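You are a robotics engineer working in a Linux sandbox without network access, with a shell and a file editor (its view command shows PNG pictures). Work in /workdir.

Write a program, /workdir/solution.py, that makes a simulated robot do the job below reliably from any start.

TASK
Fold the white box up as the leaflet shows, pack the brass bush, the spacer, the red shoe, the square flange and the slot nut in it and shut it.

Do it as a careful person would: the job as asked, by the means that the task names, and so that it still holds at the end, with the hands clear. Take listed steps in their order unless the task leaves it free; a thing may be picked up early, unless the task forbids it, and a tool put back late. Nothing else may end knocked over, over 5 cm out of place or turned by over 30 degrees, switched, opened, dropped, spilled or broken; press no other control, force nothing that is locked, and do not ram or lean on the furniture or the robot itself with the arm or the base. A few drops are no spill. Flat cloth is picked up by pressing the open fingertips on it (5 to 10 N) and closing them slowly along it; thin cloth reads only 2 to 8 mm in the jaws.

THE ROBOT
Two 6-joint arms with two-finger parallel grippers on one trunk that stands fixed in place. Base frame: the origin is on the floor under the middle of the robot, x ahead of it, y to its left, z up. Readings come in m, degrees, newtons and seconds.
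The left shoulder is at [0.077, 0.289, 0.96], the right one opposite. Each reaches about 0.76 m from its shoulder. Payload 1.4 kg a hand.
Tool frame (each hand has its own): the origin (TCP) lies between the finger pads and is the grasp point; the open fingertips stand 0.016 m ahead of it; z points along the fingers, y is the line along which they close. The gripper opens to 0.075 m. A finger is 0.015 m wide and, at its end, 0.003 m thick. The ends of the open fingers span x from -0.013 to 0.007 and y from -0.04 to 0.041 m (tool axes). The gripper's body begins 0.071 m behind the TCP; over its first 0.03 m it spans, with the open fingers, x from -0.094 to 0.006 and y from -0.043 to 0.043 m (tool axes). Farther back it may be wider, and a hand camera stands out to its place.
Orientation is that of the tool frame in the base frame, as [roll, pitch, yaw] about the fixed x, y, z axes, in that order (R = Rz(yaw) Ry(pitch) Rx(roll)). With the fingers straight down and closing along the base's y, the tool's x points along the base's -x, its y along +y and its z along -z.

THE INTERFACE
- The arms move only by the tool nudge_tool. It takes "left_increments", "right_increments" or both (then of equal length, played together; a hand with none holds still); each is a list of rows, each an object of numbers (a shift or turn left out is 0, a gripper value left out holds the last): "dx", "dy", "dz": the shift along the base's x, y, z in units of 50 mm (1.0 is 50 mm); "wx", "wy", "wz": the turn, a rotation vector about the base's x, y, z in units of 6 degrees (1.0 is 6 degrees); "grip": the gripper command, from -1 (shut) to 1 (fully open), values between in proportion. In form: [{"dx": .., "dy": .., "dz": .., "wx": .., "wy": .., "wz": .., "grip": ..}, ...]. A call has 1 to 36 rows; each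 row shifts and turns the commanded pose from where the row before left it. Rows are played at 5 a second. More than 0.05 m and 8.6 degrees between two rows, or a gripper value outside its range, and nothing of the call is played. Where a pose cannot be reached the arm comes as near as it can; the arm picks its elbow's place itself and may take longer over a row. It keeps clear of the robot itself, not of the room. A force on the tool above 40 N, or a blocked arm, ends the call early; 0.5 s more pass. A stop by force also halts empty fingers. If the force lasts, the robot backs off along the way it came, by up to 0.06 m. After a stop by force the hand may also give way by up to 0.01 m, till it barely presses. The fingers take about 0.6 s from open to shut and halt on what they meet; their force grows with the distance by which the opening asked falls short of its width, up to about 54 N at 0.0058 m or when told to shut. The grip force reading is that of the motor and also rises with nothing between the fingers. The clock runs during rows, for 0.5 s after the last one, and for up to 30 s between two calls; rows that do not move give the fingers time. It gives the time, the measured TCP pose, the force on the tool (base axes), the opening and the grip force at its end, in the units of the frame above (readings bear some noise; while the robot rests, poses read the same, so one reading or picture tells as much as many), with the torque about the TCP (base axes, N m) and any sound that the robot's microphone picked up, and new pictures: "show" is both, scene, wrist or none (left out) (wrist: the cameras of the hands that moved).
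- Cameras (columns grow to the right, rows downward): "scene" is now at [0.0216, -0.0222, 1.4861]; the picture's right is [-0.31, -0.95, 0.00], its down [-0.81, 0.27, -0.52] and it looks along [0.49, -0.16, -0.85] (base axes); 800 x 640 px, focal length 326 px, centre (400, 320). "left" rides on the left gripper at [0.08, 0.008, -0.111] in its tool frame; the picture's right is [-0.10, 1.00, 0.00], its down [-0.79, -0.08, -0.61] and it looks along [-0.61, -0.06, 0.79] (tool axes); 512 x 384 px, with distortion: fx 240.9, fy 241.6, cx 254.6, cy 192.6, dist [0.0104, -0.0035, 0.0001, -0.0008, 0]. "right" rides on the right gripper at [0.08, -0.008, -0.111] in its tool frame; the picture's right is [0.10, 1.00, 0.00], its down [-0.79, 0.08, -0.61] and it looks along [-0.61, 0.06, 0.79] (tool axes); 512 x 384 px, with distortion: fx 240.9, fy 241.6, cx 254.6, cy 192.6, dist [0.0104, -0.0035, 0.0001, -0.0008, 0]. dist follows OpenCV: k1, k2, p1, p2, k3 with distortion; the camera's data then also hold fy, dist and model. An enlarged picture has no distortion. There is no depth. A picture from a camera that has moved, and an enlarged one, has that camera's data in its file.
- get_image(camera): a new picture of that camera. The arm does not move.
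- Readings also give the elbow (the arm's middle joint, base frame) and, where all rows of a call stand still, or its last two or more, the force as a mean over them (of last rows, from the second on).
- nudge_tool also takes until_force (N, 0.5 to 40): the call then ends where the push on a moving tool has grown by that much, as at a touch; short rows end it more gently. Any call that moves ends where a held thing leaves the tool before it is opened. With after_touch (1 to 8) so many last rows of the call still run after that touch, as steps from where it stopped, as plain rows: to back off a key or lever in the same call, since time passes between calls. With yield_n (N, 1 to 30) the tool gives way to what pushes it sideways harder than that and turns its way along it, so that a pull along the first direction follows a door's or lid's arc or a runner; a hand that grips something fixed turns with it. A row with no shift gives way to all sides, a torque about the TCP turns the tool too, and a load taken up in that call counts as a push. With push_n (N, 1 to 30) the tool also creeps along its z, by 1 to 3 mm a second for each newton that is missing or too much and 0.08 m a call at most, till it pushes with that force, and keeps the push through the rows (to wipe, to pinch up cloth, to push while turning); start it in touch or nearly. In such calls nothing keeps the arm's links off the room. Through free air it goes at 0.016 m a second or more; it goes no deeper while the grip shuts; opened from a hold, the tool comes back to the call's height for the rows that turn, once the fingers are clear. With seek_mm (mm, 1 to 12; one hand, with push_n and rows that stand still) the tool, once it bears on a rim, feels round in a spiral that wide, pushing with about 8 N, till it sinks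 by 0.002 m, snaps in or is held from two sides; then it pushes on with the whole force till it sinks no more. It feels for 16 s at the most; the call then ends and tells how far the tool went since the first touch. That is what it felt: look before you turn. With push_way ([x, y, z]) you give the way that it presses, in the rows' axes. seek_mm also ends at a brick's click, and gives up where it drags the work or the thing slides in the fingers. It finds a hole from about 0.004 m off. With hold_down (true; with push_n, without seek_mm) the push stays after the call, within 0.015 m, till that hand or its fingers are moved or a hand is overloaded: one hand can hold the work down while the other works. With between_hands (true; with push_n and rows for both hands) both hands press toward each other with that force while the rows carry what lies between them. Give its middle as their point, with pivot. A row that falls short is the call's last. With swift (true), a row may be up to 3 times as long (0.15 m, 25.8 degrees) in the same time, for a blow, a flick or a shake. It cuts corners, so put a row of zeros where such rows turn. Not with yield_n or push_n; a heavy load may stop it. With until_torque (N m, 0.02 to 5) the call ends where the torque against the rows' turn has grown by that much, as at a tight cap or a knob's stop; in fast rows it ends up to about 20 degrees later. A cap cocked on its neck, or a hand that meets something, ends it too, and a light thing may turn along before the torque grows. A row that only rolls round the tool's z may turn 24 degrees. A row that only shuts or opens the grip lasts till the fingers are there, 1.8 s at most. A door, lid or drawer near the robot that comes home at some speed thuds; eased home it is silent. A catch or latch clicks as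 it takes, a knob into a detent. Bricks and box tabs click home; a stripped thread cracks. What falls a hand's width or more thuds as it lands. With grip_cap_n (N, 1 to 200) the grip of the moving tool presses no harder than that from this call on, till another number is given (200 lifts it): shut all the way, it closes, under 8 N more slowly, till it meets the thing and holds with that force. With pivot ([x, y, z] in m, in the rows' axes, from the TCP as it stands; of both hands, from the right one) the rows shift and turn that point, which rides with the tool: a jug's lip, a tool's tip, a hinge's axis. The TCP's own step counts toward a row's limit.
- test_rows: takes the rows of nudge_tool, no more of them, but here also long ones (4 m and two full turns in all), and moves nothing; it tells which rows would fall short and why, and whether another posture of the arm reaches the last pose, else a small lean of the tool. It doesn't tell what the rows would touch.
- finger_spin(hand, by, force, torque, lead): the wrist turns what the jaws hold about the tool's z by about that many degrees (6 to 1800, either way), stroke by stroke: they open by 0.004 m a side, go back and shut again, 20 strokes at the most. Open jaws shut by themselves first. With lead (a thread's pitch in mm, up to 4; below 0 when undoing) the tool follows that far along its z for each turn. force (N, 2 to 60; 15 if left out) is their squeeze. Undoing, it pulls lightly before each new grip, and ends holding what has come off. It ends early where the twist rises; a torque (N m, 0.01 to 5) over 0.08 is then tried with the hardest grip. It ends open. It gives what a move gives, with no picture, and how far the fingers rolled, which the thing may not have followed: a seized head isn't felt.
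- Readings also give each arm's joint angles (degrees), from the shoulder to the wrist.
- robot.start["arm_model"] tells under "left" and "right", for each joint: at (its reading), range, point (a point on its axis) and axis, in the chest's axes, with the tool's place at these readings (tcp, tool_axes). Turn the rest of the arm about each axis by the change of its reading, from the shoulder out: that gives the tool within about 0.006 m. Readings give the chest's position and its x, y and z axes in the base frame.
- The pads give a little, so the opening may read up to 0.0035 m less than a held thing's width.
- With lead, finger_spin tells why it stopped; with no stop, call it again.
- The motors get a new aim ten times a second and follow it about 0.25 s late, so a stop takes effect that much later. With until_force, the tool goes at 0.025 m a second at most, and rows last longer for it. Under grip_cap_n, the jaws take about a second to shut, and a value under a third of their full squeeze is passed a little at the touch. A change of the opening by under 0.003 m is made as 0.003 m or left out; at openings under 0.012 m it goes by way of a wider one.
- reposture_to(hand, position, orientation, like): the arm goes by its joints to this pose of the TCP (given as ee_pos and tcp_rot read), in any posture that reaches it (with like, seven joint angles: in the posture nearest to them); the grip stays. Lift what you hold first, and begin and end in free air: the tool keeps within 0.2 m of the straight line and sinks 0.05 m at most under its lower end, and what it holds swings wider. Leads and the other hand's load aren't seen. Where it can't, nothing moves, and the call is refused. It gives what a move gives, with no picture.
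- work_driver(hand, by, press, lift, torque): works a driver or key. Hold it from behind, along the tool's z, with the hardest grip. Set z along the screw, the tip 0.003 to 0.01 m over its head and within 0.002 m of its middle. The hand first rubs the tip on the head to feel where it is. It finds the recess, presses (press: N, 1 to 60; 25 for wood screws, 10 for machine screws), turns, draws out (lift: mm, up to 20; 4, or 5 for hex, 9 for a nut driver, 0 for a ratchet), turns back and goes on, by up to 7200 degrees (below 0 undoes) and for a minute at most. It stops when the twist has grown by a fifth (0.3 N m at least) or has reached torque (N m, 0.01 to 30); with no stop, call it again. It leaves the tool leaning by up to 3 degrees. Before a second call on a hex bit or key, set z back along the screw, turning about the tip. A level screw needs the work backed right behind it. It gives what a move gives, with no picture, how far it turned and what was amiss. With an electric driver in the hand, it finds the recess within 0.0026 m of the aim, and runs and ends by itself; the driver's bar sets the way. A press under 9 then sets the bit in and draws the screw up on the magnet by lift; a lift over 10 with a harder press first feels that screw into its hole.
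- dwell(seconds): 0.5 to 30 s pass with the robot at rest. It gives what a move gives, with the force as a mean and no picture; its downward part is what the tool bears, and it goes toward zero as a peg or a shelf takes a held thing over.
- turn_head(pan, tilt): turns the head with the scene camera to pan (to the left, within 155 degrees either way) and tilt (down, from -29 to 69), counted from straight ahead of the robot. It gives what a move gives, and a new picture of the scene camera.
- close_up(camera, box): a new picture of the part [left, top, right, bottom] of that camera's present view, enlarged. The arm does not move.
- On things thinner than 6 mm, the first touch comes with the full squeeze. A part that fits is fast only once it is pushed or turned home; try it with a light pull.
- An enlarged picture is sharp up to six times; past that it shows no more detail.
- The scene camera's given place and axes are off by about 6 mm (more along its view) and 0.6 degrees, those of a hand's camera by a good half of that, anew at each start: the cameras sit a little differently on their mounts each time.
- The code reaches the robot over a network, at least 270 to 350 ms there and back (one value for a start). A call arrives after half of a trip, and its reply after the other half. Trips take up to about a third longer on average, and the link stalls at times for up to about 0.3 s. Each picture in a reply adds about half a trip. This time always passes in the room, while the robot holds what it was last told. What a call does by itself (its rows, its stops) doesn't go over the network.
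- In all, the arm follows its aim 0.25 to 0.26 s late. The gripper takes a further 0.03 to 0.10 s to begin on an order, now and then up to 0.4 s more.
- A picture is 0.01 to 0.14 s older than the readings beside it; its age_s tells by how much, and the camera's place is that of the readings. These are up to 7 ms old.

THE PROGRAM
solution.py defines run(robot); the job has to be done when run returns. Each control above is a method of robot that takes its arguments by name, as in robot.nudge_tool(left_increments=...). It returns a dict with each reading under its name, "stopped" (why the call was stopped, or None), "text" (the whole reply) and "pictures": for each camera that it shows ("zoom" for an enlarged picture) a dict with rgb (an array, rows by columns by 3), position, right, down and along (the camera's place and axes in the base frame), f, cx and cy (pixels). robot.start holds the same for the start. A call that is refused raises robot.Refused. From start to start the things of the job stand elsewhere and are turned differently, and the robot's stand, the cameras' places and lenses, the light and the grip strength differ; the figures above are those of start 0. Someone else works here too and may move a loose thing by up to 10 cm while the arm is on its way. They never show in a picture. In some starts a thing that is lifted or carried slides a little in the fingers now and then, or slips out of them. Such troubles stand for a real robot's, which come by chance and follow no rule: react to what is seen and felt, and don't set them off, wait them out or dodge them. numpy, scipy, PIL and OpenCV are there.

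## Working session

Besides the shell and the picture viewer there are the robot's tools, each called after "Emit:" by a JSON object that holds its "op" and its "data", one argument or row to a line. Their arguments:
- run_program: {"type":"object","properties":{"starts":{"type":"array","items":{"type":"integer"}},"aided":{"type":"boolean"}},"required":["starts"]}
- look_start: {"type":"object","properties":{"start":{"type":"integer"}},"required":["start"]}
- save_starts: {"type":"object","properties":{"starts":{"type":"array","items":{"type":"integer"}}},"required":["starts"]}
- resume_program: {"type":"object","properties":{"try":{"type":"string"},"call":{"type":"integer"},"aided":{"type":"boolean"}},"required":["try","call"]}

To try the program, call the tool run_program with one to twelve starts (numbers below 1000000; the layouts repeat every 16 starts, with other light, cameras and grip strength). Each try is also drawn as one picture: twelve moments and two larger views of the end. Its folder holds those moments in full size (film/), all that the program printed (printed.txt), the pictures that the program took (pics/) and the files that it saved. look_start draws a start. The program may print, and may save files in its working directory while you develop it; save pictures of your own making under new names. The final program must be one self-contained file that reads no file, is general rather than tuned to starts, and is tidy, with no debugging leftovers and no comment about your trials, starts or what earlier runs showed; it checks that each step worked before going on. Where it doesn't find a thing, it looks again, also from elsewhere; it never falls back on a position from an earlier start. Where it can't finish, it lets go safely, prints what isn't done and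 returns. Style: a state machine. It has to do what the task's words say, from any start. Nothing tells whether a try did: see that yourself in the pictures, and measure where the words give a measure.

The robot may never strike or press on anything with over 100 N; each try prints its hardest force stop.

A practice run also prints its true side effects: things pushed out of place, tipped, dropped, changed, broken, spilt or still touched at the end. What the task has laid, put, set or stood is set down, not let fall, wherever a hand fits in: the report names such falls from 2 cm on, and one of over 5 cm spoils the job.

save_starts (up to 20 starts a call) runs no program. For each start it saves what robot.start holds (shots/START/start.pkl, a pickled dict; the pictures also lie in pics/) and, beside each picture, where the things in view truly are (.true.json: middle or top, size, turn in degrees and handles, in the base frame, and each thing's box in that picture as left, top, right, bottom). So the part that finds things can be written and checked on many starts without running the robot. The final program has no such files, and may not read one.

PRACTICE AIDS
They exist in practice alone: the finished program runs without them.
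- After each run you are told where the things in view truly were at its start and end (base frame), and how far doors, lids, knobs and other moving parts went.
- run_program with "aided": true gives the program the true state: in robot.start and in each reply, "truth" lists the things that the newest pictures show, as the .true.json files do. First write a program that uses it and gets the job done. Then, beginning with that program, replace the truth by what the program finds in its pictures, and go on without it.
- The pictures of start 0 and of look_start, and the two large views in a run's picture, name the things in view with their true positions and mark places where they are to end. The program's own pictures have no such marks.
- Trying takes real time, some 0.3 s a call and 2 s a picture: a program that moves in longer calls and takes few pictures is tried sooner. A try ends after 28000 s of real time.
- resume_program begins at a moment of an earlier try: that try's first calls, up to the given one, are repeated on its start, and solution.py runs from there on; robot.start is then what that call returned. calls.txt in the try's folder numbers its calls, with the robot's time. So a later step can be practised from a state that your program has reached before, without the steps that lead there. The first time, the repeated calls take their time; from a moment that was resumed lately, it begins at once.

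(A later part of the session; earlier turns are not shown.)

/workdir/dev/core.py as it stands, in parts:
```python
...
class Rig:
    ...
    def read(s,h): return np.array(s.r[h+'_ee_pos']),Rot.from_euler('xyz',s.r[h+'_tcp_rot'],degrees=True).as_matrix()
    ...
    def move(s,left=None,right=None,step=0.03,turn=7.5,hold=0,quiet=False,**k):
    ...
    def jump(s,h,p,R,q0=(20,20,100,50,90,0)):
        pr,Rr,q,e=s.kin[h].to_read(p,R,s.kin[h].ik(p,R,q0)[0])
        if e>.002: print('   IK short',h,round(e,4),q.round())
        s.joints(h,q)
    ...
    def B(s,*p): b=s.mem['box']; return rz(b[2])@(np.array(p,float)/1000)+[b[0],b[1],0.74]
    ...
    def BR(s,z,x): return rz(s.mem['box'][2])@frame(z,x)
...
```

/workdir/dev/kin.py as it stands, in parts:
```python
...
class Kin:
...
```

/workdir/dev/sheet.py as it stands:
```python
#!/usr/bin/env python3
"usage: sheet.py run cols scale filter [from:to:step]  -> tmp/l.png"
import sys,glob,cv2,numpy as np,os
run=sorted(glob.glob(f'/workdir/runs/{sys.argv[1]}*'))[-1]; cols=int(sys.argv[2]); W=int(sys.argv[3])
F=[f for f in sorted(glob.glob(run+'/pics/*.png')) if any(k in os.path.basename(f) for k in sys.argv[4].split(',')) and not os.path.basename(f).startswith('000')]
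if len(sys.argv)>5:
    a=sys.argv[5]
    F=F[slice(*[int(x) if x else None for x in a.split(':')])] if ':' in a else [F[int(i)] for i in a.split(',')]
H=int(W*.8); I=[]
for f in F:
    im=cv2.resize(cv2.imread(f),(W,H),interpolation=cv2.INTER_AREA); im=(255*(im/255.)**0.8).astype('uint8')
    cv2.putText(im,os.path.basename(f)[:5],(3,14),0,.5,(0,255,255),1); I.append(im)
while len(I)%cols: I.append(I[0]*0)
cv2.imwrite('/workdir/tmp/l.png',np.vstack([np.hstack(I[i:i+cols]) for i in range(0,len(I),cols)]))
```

View /workdir/tmp/l.png

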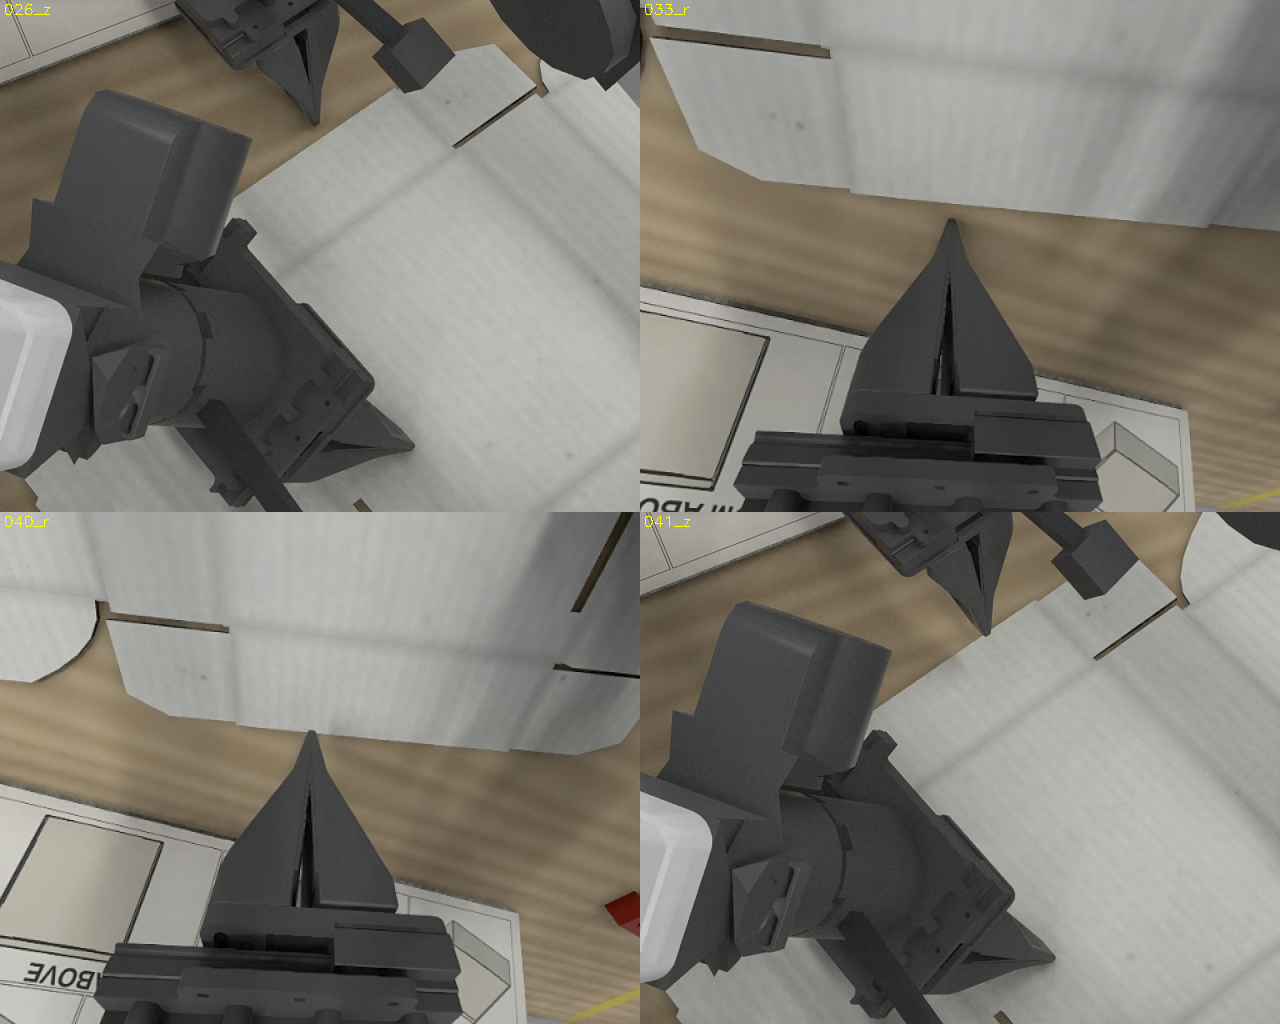

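```bash
cd /workdir
python3 - <<'E'
s=open('solution.py').read()
s=s.replace("R=g.BR([.5,0,-1],[1,0,0]); E=np.array([.0065,0,.016]); Y=40\n    g.jump('left',B(-160,Y,100),R,[70,30,100,30,90,-100])","R=g.BR([.5,-.5,-1],[0,-1,0]); E=np.array([0,0,.016]); Y=50\n    g.move(left=[(B(-100,200,150),R,-1),(B(-160,Y,100),R)])")
s=s.replace("R=g.BR([0,0,-1],[1,0,0])","R=g.BR([0,-.5,-1],[0,-1,0])").replace("(B(-134,Y,-15)-R@E,R)]","(B(-130,Y,-15)-R@E,R)]").replace("((-134,-8),(-132,-2),(-128,5)","((-129,-8),(-128,-2),(-126,5)")
open('solution.py','w').write(s)
E
```

```text
(no output)
```

Emit:
{"op": "run_program", "data": {
  "starts": [7],
  "aided": true
}}

```text
start 7: the program ran to its end; ended at 64 s after 33 calls; force stops 0; side effects: sample box is still touched; picture: runs/015_start7/film.png
truly, at the start (base frame, m): white box middle [0.342, -0.155, 0.741], turned -166.0 degrees; brass bush middle [0.438, 0.231, 0.75], turned -85.0 degrees; white box inside top [0.343, -0.157, 0.743], turned -166.0 degrees; spacer middle [0.276, 0.083, 0.748], turned -139.0 degrees; red shoe middle [0.55, 0.161, 0.749], turned -103.0 degrees; square flange middle [0.328, 0.235, 0.748], turned -97.0 degrees; slot nut middle [0.357, 0.159, 0.75], turned -176.0 degrees; white box right front ear middle [0.209, -0.077, 0.741], turned to -0.0 degrees (shut 90.0, open 0.0); white box front wall middle [0.317, -0.052, 0.741], turned to -0.0 degrees (shut 90.0, open 0.0); white box wall top middle [0.311, -0.025, 0.741], turned to -0.0 degrees (shut 90.0, open 0.0); white box inner wall middle [0.304, 0.002, 0.741], turned to 0.0 degrees (shut 90.0, open 0.0); spring collet middle [0.409, 0.404, 0.762], turned 0.0 degrees; white box right side middle [0.234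, -0.181, 0.741], turned to 0.0 degrees (shut 90.0, open 0.0); twist drill middle [0.509, 0.404, 0.802], turned 0.0 degrees; white box left front ear middle [0.425, -0.025, 0.741], turned to -0.0 degrees (shut 90.0, open 0.0); spring collet middle [0.409, 0.459, 0.762], turned 0.0 degrees
truly, at the end (base frame, m): white box middle [0.322, -0.161, 0.741], turned -165.0 degrees; brass bush middle [0.438, 0.231, 0.75], turned -85.0 degrees; white box inside top [0.323, -0.163, 0.743], turned -165.0 degrees; spacer middle [0.276, 0.083, 0.748], turned -139.0 degrees; red shoe middle [0.55, 0.161, 0.749], turned -103.0 degrees; slot nut middle [0.357, 0.159, 0.75], turned -176.0 degrees; white box back wall middle [0.349, -0.264, 0.741], turned to 0.1 degrees (shut 90.0, open 0.0); white box left side middle [0.43, -0.133, 0.742], turned to 0.2 degrees (shut 90.0, open 0.0); white box left back ear middle [0.456, -0.236, 0.742], turned to 0.3 degrees (shut 90.0, open 0.0); white box right side middle [0.215, -0.189, 0.742], turned to 0.2 degrees (shut 90.0, open 0.0); white box right back ear middle [0.241, -0.292, 0.742], turned to 0.2 degrees (shut 90.0, open 0.0); white box front wall middle [0.296, -0.058, 0.742], turned to 0.1 degrees (shut 90.0, open 0.0); white box lid middle [0.374, -0.362, 0.742], turned to -0.1 degrees (shut 90.0, open 0.0); white box inner wall middle [0.282, -0.005, 0.742], turned to -0.0 degrees (shut 90.0, open 0.0); white box left lid wing middle [0.473, -0.34, 0.742], turned to 0.0 degrees (shut 90.0, open 0.0); white box left front ear middle [0.403, -0.03, 0.742], turned to -0.0 degrees (shut 90.0, open 0.0)
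truly, parts that move: white box right front ear turns from 90 (shut) to 0 (open) degrees: -0 at the start, -0 to -0 on the way, -0 at the end; white box front wall turns from 90 (shut) to 0 (open) degrees: -0 at the start, -0 to 0.2 on the way, 0.1 at the end; white box wall top turns from 90 (shut) to 0 (open) degrees: -0 at the start, -0 to -0 on the way, -0 at the end; white box inner wall turns from 90 (shut) to 0 (open) degrees: 0 at the start, 0 to 0 on the way, -0 at the end; white box right side turns from 90 (shut) to 0 (open) degrees: 0 at the start, 0 to 0.2 on the way, 0.2 at the end; white box left front ear turns from 90 (shut) to 0 (open) degrees: -0 at the start, -0 to -0 on the way, -0 at the end; white box back wall turns from 90 (shut) to 0 (open) degrees: 0 at the start, 0 to 0.1 on the way, 0.1 at the end; white box left side turns from 90 (shut) to 0 (open) degrees: 0 at the start, 0 to 0.2 on the way, 0.2 at the end
ow 1: joint 6 at its end (1 is at the shoulder); short by 0.009 m and 2.0 degrees)']
24 A-86,30 l tip [-28.8 234.  145.4] push [0. 0. 0.] box [0. 0. 1.] 0 t0 
   IK short left 0 0.2318 [ 76.  31. 130. -11.  91. 118.]
   STOP 25 None ['left hand out of reach, approached as far as the arm can: row 1 (row 1: joint 6 at its end (1 is at the shoulder); short by 0.009 m and 2.0 degrees)']
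25 rel l tip [-29.  234.  145.4] push [0. 0. 0.] box [0. 0. 1.] 0 t0 
   IK short left 0 0.2269 [ 74.  34. 130. -14.  90. 118.]
   IK short left 1 0.1946 [ 64.  32. 127.  -9.  85. 118.]
   STOP 26 None ['left hand out of reach, approached as far as the arm can: row 1 (row 1: joint 6 at its end (1 is at the shoulder); short by 0.009 m and 2.0 degrees)']
26 A-70,30 l tip [-29.1 232.4 144.1] push [0. 0. 0.] box [0. 0. 1.] 0 t0 
   IK short left 0 0.2318 [ 76.  31. 130. -11.  91. 118.]
   STOP 27 None ['left hand out of reach, approached as far as the arm can: row 1 (row 1: joint 6 at its end (1 is at the shoulder); short by 0.009 m and 2.0 degrees)']
27 rel l tip [-28.5 231.9 143.2] push [0. 0. 0.] box [0. 0. 1.] 0 t0 
   IK short left 0 0.2269 [ 74.  34. 130. -14.  90. 118.]
   IK short left 1 0.1897 [ 62.  33. 127.  -9.  85. 118.]
   STOP 28 None ['left hand out of reach, approached as far as the arm can: row 1 (row 1: joint 6 at its end (1 is at the shoulder); short by 0.009 m and 2.0 degrees)']
28 A-60,25 l tip [-28.5 231.8 143.2] push [0. 0. 0.] box [0. 0. 1.] 0 t0 
   IK short left 0 0.2318 [ 76.  31. 130. -11.  91. 118.]
   STOP 29 None ['left hand out of reach, approached as far as the arm can: row 1 (row 1: joint 6 at its end (1 is at the shoulder); short by 0.009 m and 2.0 degrees)']
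29 rel l tip [-28.1 230.2 142.8] push [0. 0. 0.] box [0. 0. 1.] 0 t0 
   IK short left 0 0.2269 [ 74.  34. 130. -14.  90. 118.]
   IK short left 1 0.185 [ 61.  36. 126. -11.  84. 118.]
   STOP 30 None ['left hand out of reach, approached as far as the arm can: row 1 (row 1: joint 6 at its end (1 is at the shoulder); short by 0.009 m and 2.0 degrees)']
30 A-50,15 l tip [-27.8 229.8 142.6] push [0. 0. 0.] box [0. 0. 1.] 0 t0 
   IK short left 0 0.2318 [ 76.  31. 130. -11.  91. 118.]
   STOP 31 None ['left hand out of reach, approached as far as the arm can: row 1 (row 1: joint 6 at its end (1 is at the shoulder); short by 0.01 m and 2.0 degrees)']
31 rel l tip [-27.6 229.9 142.2] push [0. 0. 0.] box [0. 0. 1.] 0 t0 
32 dwell l tip [-27.6 229.9 142. ] push [-0.1  0.7  0.9] box [0. 1. 1.] 0 t0
```

```bash
cd /workdir; sed -n 9,19p runs/015*/printed.txt; rm tmp/l.png; python3 dev/sheet.py 015 3 500 zoom,right,left
```

```text
   IK short left 0 0.2088 [ 81. -16. 153.  16. 117. 118.]
   IK short left 1 0.2341 [ 88.  25. 121.  10. 120. 118.]
   STOP 9 None ['left hand out of reach, approached as far as the arm can: row 11 (row 11: joint 6 at its end (1 is at the shoulder); short by 0.011 m and 4.0 degrees)']
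   IK short left 0 0.2387 [ 89.  32. 124.   1. 120. 118.]
   IK short left 1 0.2334 [ 88.  42. 124. -11. 120. 118.]
   IK short left 2 0.2224 [ 85.  42. 125. -13. 119. 118.]
   STOP 10 None ['left hand out of reach, approached as far as the arm can: row 1 (row 1: joint 6 at its end (1 is at the shoulder); short by 0.029 m and 4.0 degrees)']
10 under l tip [-32.5 240.2 154.4] push [0. 0. 0.] box [0. 0. 1.] 0 t0 
   IK short left 0 0.2217 [ 84.  41. 126. -12. 119. 118.]
   STOP 13 None ['left hand out of reach, approached as far as the arm can: row 1 (row 1: joint 6 at its end (1 is at the shoulder); short by 0.009 m and 1.0 degrees)']
13 -129,-8 l tip [-32.  239.2 153.4] push [0. 0. 0.] box [0. 0. 1.] 0 t0 
```

View /workdir/tmp/l.png

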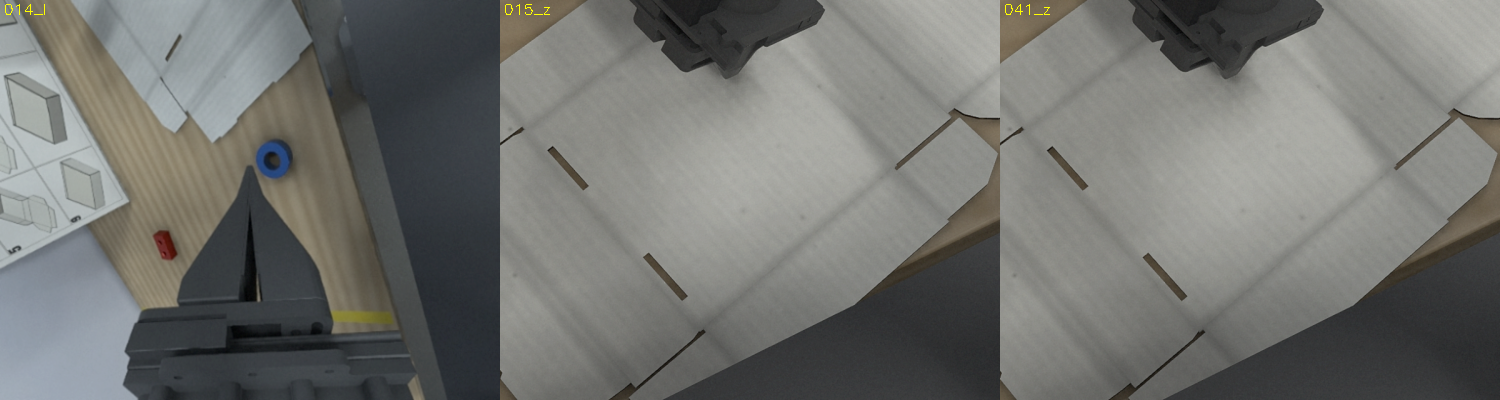

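```bash
cd /workdir; ls dev runs; wc -l dev/*.py; cat solution.py
```

```text
dev:
__pycache__
core.py
kin.py
sheet.py
th7.pkl
vis.py

runs:
002_start1
003_start0
004_start0
005_start0
006_start7
007_start7
008_start7
009_start7
010_start7
011_start7
012_start7
013_start7
014_start7
015_start7
  114 dev/core.py
   59 dev/kin.py
   14 dev/sheet.py
  108 dev/vis.py
  295 total
import sys; sys.path.insert(0,'/workdir/dev')
from vis import *
def run(robot):
    g=Rig(robot)
    try: go(g)
    finally: g.finish()
TIP=np.array([0,0,.016])
def go(g):
    for h,t in pickle.load(open('/workdir/dev/th7.pkl','rb')).items(): g.kin[h].th=t
    g.mem['box']=np.array([0.3421,-0.155,13.6]); B=g.B; V=g.V
    g.head(B(0,0,0))
    R=g.BR([0,0,-1],[0,-1,0])
    g.move(right=[(B(20,-40,130),R,1),(B(20,-40,10)-R@TIP,R),(B(20,-40,2)-R@TIP,R,None,[0,0,-10])]); g.pr('press','right')
    for x in(10,0,-10,-20):
        g.move(right=[(B(x,-40,2)-R@TIP,R,None,V(-3,0,-10))],step=.01); g.pr('drag','right')
    g.move(right=[(B(-20,-40,20)-R@TIP,R,-1)],step=.01)
    g.mem['box']=true_box(g.T); print(g.mem['box'])
    R=g.BR([0,.5,-1],[0,-1,0])
    g.move(right=[(B(30,-40,10)-R@TIP,R),(B(30,-40,2)-R@TIP,R,None,[0,0,-15])]); g.pr('hold','right')
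    g.mem['box']=true_box(g.T); print(g.mem['box'])
    R=g.BR([.5,-.5,-1],[0,-1,0]); E=np.array([0,0,.016]); Y=50
    g.move(left=[(B(-100,200,150),R,-1),(B(-160,Y,100),R)])
    g.move(left=[(B(-160,Y,40)-R@E,R,-1),(B(-150,Y,-15)-R@E,R),(B(-130,Y,-15)-R@E,R)]); g.pr('under','left',E)
    g.call('get_image',camera='left'); g.zoom(B(-60,0,20),.15)
    for x,z in((-129,-8),(-128,-2),(-126,5),(-124,10),(-118,15),(-110,22),(-100,28),(-90,30)):
        g.move(left=[(B(x,Y,z)-R@E,R)],step=.01); g.pr(f'{x},{z}','left',E)
    R=g.BR([0,-.5,-1],[0,-1,0])
    g.move(left=[(B(-140,Y,30)-R@E,R)],step=.01); g.pr(f'rel','left',E)
    for x,z in((-100,30),(-86,30),(-70,30),(-60,25),(-50,15)):
        g.move(left=[(B(-135,Y,15)-R@E,R),(B(x,Y,z)-R@E,R)],step=.01); g.pr(f'A{x},{z}','left',E)
        g.move(left=(B(-145,Y,30)-R@E,R),step=.01); g.pr(f'rel','left',E)
    g.call('dwell',seconds=20); g.pr('dwell','left'); g.zoom(B(-60,0,20),.15)
```

```bash
cd /workdir; cat dev/kin.py dev/core.py
```

```text
import numpy as np, pickle, cv2
from scipy.spatial.transform import Rotation as Rot
def rv(v): return cv2.Rodrigues(np.array(v,float))[0]
def logR(R): return cv2.Rodrigues(np.array(R,float))[0].ravel()
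def skew(v): return np.array([[0,-v[2],v[1]],[v[2],0,-v[0]],[-v[1],v[0],0]])
class Kin:
    NP=24
    def __init__(s, model, chest=(0,0,0.96)):
        idx=[0,1,3,4,5,6]
        s.at=np.array(model['at'])[idx]; s.rng=np.array(model['range'])[idx]
        s.pt=np.array(model['point'])[idx]+chest; s.ax=np.array(model['axis'])[idx]
        s.ax/=np.linalg.norm(s.ax,axis=1)[:,None]
        s.tcp=np.array(model['tcp'])+chest; s.R0=Rot.from_matrix(np.array(model['tool_axes']).T).as_matrix()
        s.th=np.zeros(s.NP)
    def fk(s,q,full=False):
        R=np.eye(3); t=np.zeros(3); P=[];A=[]
        for i in range(6):
            p=R@s.pt[i]+t; a=R@s.ax[i]; P.append(p);A.append(a)
            Q=rv(a*np.radians(q[i]-s.at[i])); R=Q@R; t=Q@(t-p)+p
        p=R@s.tcp+t
        if full: return p,R@s.R0,np.array(P),np.array(A)
        return p,R@s.R0
    def jac(s,q):
        p,R,P,A=s.fk(q,True)
        return np.vstack([np.cross(A,p-P).T,A.T])
    def ik(s,p,R,q0=None,it=40):
        q=np.array(s.at if q0 is None else q0,float)
        for _ in range(it):
            pp,RR,P,A=s.fk(q,True)
            e=np.r_[p-pp,0.2*logR(R@RR.T)]
            if np.linalg.norm(e)<5e-5: break
            J=np.vstack([np.cross(A,pp-P).T,0.2*A.T])
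            d=np.degrees(J.T@np.linalg.solve(J@J.T+1e-4*np.eye(6),e))
            q1=np.clip(q+d*min(1,20/np.abs(d).max()),s.rng[:,0],s.rng[:,1])
            if np.abs(q1-q).max()<1e-3: break
            q=q1
        return q,np.linalg.norm(e)
    def basis(s,q):
        "6 x NP: (turn about the TCP, shift) per unit of each error; the last six are the camera mount's"
        p,R,P,A=s.fk(q,True); J=np.vstack([A.T,np.cross(A,p-P).T]); Z=np.zeros((3,3)); I=np.eye(3)
        ms=[(1,1.3,(P[1]+P[2])/2),(2,1.0,(P[2]+P[3])/2),(3,.45,P[4]),(4,.4,P[5]),(5,.7,p+R@[-.04,0,-.09])]
        g=np.array([sum(np.cross(c-P[j],[0,0,-9.8*m])@A[j] for i,m,c in ms if i>=j) for j in range(6)])
        return np.hstack([J*.03,J*g*[0,.001,.001,.008,.008,.008],np.vstack([I,-skew(p-s.pt[0])])*.012,np.vstack([Z,I])*.003,
                          np.vstack([R,skew(R@[.08,0,-.111])@R])*.006,np.vstack([Z,R])*.005])
    def error(s,q): return s.basis(q)[:,:-6]@s.th[:-6]
    def to_true(s,p,R,q):
        x=s.error(q); return p+x[3:],rv(x[:3])@R
    def to_read(s,p,R,q):
        for _ in range(2):
            x=s.error(q); pr,Rr=p-x[3:],rv(-x[:3])@R; q,e=s.ik(pr,Rr,q)
        return pr,Rr,q,e
    def calibrate(s,views):
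        w=np.r_[[1/.002]*3,[1/.0007]*3]
        A=np.vstack([s.basis(q)*w[:,None] for q,x in views]); b=np.concatenate([x*w for q,x in views])
        s.th=np.linalg.solve(A.T@A+np.eye(s.NP),A.T@b)
        return (b-A@s.th).reshape(-1,6)/w
def load(s=0):
    d=pickle.load(open(f'/workdir/shots/{s}/start.pkl','rb'))
    return {h:Kin(d['arm_model'][h]) for h in('left','right')}
import numpy as np, pickle, os, cv2
from scipy.spatial.transform import Rotation as Rot
from kin import Kin,rv,logR,skew
np.set_printoptions(precision=3,suppress=True,linewidth=200)
HANDS=('left','right'); STIFF=np.array([320,360,320,16,14,10.])
def rz(a): return rv([0,0,np.radians(a)])
def ry(a): return rv([0,np.radians(a),0])
def rx(a): return rv([np.radians(a),0,0])
def unit(v): v=np.array(v,float); return v/np.linalg.norm(v)
DOWN=np.diag([-1.,1,-1])
def frame(z,x):
    z=unit(z); x=unit(np.array(x,float)-z*np.dot(x,z)); return np.c_[x,np.cross(z,x),z]
def proj(c,P):
    d=np.asarray(P)-c['position']; z=d@c['along']
    return np.stack([c['cx']+c['f']*(d@c['right'])/z, c['cy']+c.get('fy',c['f'])*(d@c['down'])/z],-1)
class Rig:
    def __init__(s,robot,resume=None):
        s.robot=robot; s.r=robot.start; s.n=0; s.hist={}; s.shots=[]
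        if resume:
            H=pickle.load(open(f'/workdir/runs/{resume[0]}/hist.pkl','rb')); s.hist={k:v for k,v in H.items() if k<=resume[1]}
            s.__dict__.update(pickle.loads(H[resume[1]])); s.n=resume[1]
        else:
            s.kin={h:Kin(s.r['arm_model'][h]) for h in HANDS}
            s.cmd={h:s.read(h) for h in HANDS}; s.cam=dict(s.r['pictures']['scene'],rgb=None); s.mem={}
            s.goal={h:None for h in HANDS}; s.load={h:np.zeros(3) for h in HANDS}
        s.upd()
    def upd(s):
        t=s.r.get('truth') or []
        s.T={x['name'].replace('white box ',''):x for x in t}
        if 'left_ee_pos' not in s.r: s.r=s.last
    def save(s):
        s.last={a:b for a,b in s.r.items() if a not in('pictures','text','truth')}
        s.hist[s.n]=pickle.dumps({k:getattr(s,k) for k in('kin','cmd','cam','mem','last','T','goal','load')})
    def finish(s):
        s.save(); pickle.dump(s.hist,open('hist.pkl','wb')); pickle.dump(s.shots,open('shots.pkl','wb'))
    def call(s,name,**k):
        s.save()
        r=getattr(s.robot,name)(**k); s.n+=1
        if 'left_ee_pos' in r: s.r=r
        if r.get('truth'): s.T={x['name'].replace('white box ',''):x for x in r['truth']}
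        for c,p in (r.get('pictures') or {}).items():
            s.shots.append(dict(n=s.n,name=k.get('camera',c),pic=p,r={a:b for a,b in s.r.items() if a not in('pictures','text','truth')},T=s.T))
        return r
    def read(s,h): return np.array(s.r[h+'_ee_pos']),Rot.from_euler('xyz',s.r[h+'_tcp_rot'],degrees=True).as_matrix()
    def q(s,h): return np.array(s.r[h+'_joint angles'])[[0,1,3,4,5,6]]
    def force(s,h): return np.array(s.r[h+'_ft_force'])
    def true(s,h): return s.kin[h].to_true(*s.read(h),s.q(h))
    def aim(s,h): return s.goal[h] or s.kin[h].to_true(*s.cmd[h],s.q(h))
    def sync(s,h): s.cmd[h]=s.read(h); s.goal[h]=None; s.load[h]=np.zeros(3)
    def push(s,h):
        "force that the tip exerts, from the joints' deflection"
        k=s.kin[h]; J=k.jac(s.q(h)); p,R=s.read(h); tau=STIFF*np.linalg.solve(J,np.r_[s.cmd[h][0]-p,logR(s.cmd[h][1]@R.T)])
        w=1/np.array([.8,1.,.8,.15,.12,.1]); return np.linalg.lstsq(J[:3].T*w[:,None],tau*w,rcond=None)[0]
    def move(s,left=None,right=None,step=0.03,turn=7.5,hold=0,quiet=False,**k):
        "paths: lists of true (p,R,grip) with None for no change; equal length if both"
        paths={h:p if isinstance(p,list) else [p] for h,p in(('left',left),('right',right)) if p is not None}
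        rows={h:[] for h in paths}; poses={h:[] for h in paths}; cur={h:s.aim(h) for h in paths}; last={h:s.cmd[h] for h in paths}; q={h:s.q(h) for h in paths}; F={h:s.load[h] for h in paths}
        for i in range(len(next(iter(paths.values())))):
            seg={}; n=1
            for h in paths:
                p,R,g,f=(tuple(paths[h][i])+(None,)*4)[:4]; f=np.zeros(3) if f is None else np.array(f,float)
                p=cur[h][0] if p is None else np.array(p,float); R=cur[h][1] if R is None else R
                d=p-cur[h][0]; w=logR(R@cur[h][1].T); seg[h]=(d,w,g,f-F[h]); n=max(n,int(np.ceil(np.linalg.norm(f-F[h])/4)))
                n=max(n,int(np.ceil(np.linalg.norm(d)/step-.02)),int(np.ceil(np.degrees(np.linalg.norm(w))/turn-.02)))
            for h,(d,w,g,df) in seg.items():
                for j in range(n):
                    cur[h]=(cur[h][0]+d/n,rv(w/n)@cur[h][1])
                    pr,Rr,q[h],e=s.kin[h].to_read(*cur[h],q[h])
                    F[h]=F[h]+df/n; J=s.kin[h].jac(q[h]); x=J@((J[:3].T@F[h])/STIFF); pr=pr+x[:3]; Rr=rv(x[3:])@Rr
                    if e>.002 and j==n-1: print('   IK short',h,i,round(e,4),q[h].round())
                    row=dict(zip(['dx','dy','dz','wx','wy','wz'],map(float,np.r_[(pr-last[h][0])/0.05,np.degrees(logR(Rr@last[h][1].T))/6])))
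                    if g is not None: row['grip']=float(g)
                    last[h]=(pr,Rr); rows[h].append(row); poses[h].append(last[h])
        for h in paths:
            rows[h]+=[{}]*hold; poses[h]+=[last[h]]*hold
        N=len(rows[h])
        for a in range(0,N,36):
            r=s.call('nudge_tool',**{h+'_increments':rows[h][a:a+36] for h in paths},**k)
            odd=[f'{x}: {r[x]}' for x in r if 'reach' in x or 'short' in x]
            if r['stopped'] or odd:
                if not quiet or odd: print('   STOP',s.n,r['stopped'],odd)
                for h in paths: s.sync(h)
                return False
            for h in paths: s.cmd[h]=poses[h][min(a+36,N)-1]
        for h in paths: s.goal[h]=cur[h]; s.load[h]=F[h]
        if 'push_n' in k:
            for h in paths: s.sync(h)
        return True
    def go(s,h,path,**k): return s.move(**{h:path},**k)
    def jump(s,h,p,R,q0=(20,20,100,50,90,0)):
        pr,Rr,q,e=s.kin[h].to_read(p,R,s.kin[h].ik(p,R,q0)[0])
        if e>.002: print('   IK short',h,round(e,4),q.round())
        s.joints(h,q)
    def joints(s,h,q):
        p,R=s.kin[h].fk(q)
        s.call('reposture_to',hand=h,position=list(map(float,p)),orientation=list(map(float,Rot.from_matrix(R).as_euler('xyz',degrees=True))),like=list(map(float,np.insert(q,2,0))))
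        s.sync(h); s.cmd[h]=(p,R)
    def zoom(s,P,half=0.15):
        u,v=proj(s.cam,P); w=max(67,s.cam['f']*half/np.linalg.norm(P-s.cam['position']))
        return s.call('close_up',camera='scene',box=[float(u-w),float(v-.8*w),float(u+w),float(v+.8*w)])['pictures']['zoom']
    def head(s,P):
        d=np.array(P)-s.cam['position']
        r=s.call('turn_head',pan=float(np.degrees(np.arctan2(d[1],d[0]))),tilt=float(min(69,np.degrees(np.arctan2(-d[2],np.hypot(*d[:2]))))))
        s.cam=dict(r['pictures']['scene'],rgb=None); return r['pictures']['scene']
    def B(s,*p): b=s.mem['box']; return rz(b[2])@(np.array(p,float)/1000)+[b[0],b[1],0.74]
    def V(s,*v): return rz(s.mem['box'][2])@np.array(v,float)
    def BR(s,z,x): return rz(s.mem['box'][2])@frame(z,x)
    def inB(s,p): b=s.mem['box']; return (p-np.array([b[0],b[1],.74]))@rz(b[2])*1000
    def pr(s,tag,h,pt=(0,0,.016)):
        p,R=s.read(h); t,Rt=s.true(h); Rb=rz(s.mem['box'][2])
        print(f'{s.n} {tag} {h[0]} tip',s.inB(t+Rt@pt).round(1),'push',(s.push(h)@Rb).round(1),s.state())
    def state(s):
        b=s.T.get('white box'); N={'front wall':'fw','wall top':'top','inner wall':'in','back wall':'bw','left side':'far','right side':'near','left front ear':'farE','right front ear':'nearE','left back ear':'farB','right back ear':'nearB','left lid wing':'farW','right lid wing':'nearW'}
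        return (f"box {s.inB(np.array(b['centre'])).round()} {(b['yaw']-s.mem['box'][2])%360-180:.0f} t{b['tilt']} " if b else '')+' '.join(f"{N.get(n,n)}={t['now']:.0f}" for n,t in s.T.items() if 'now' in t and abs(t['now'])>0.4)
```

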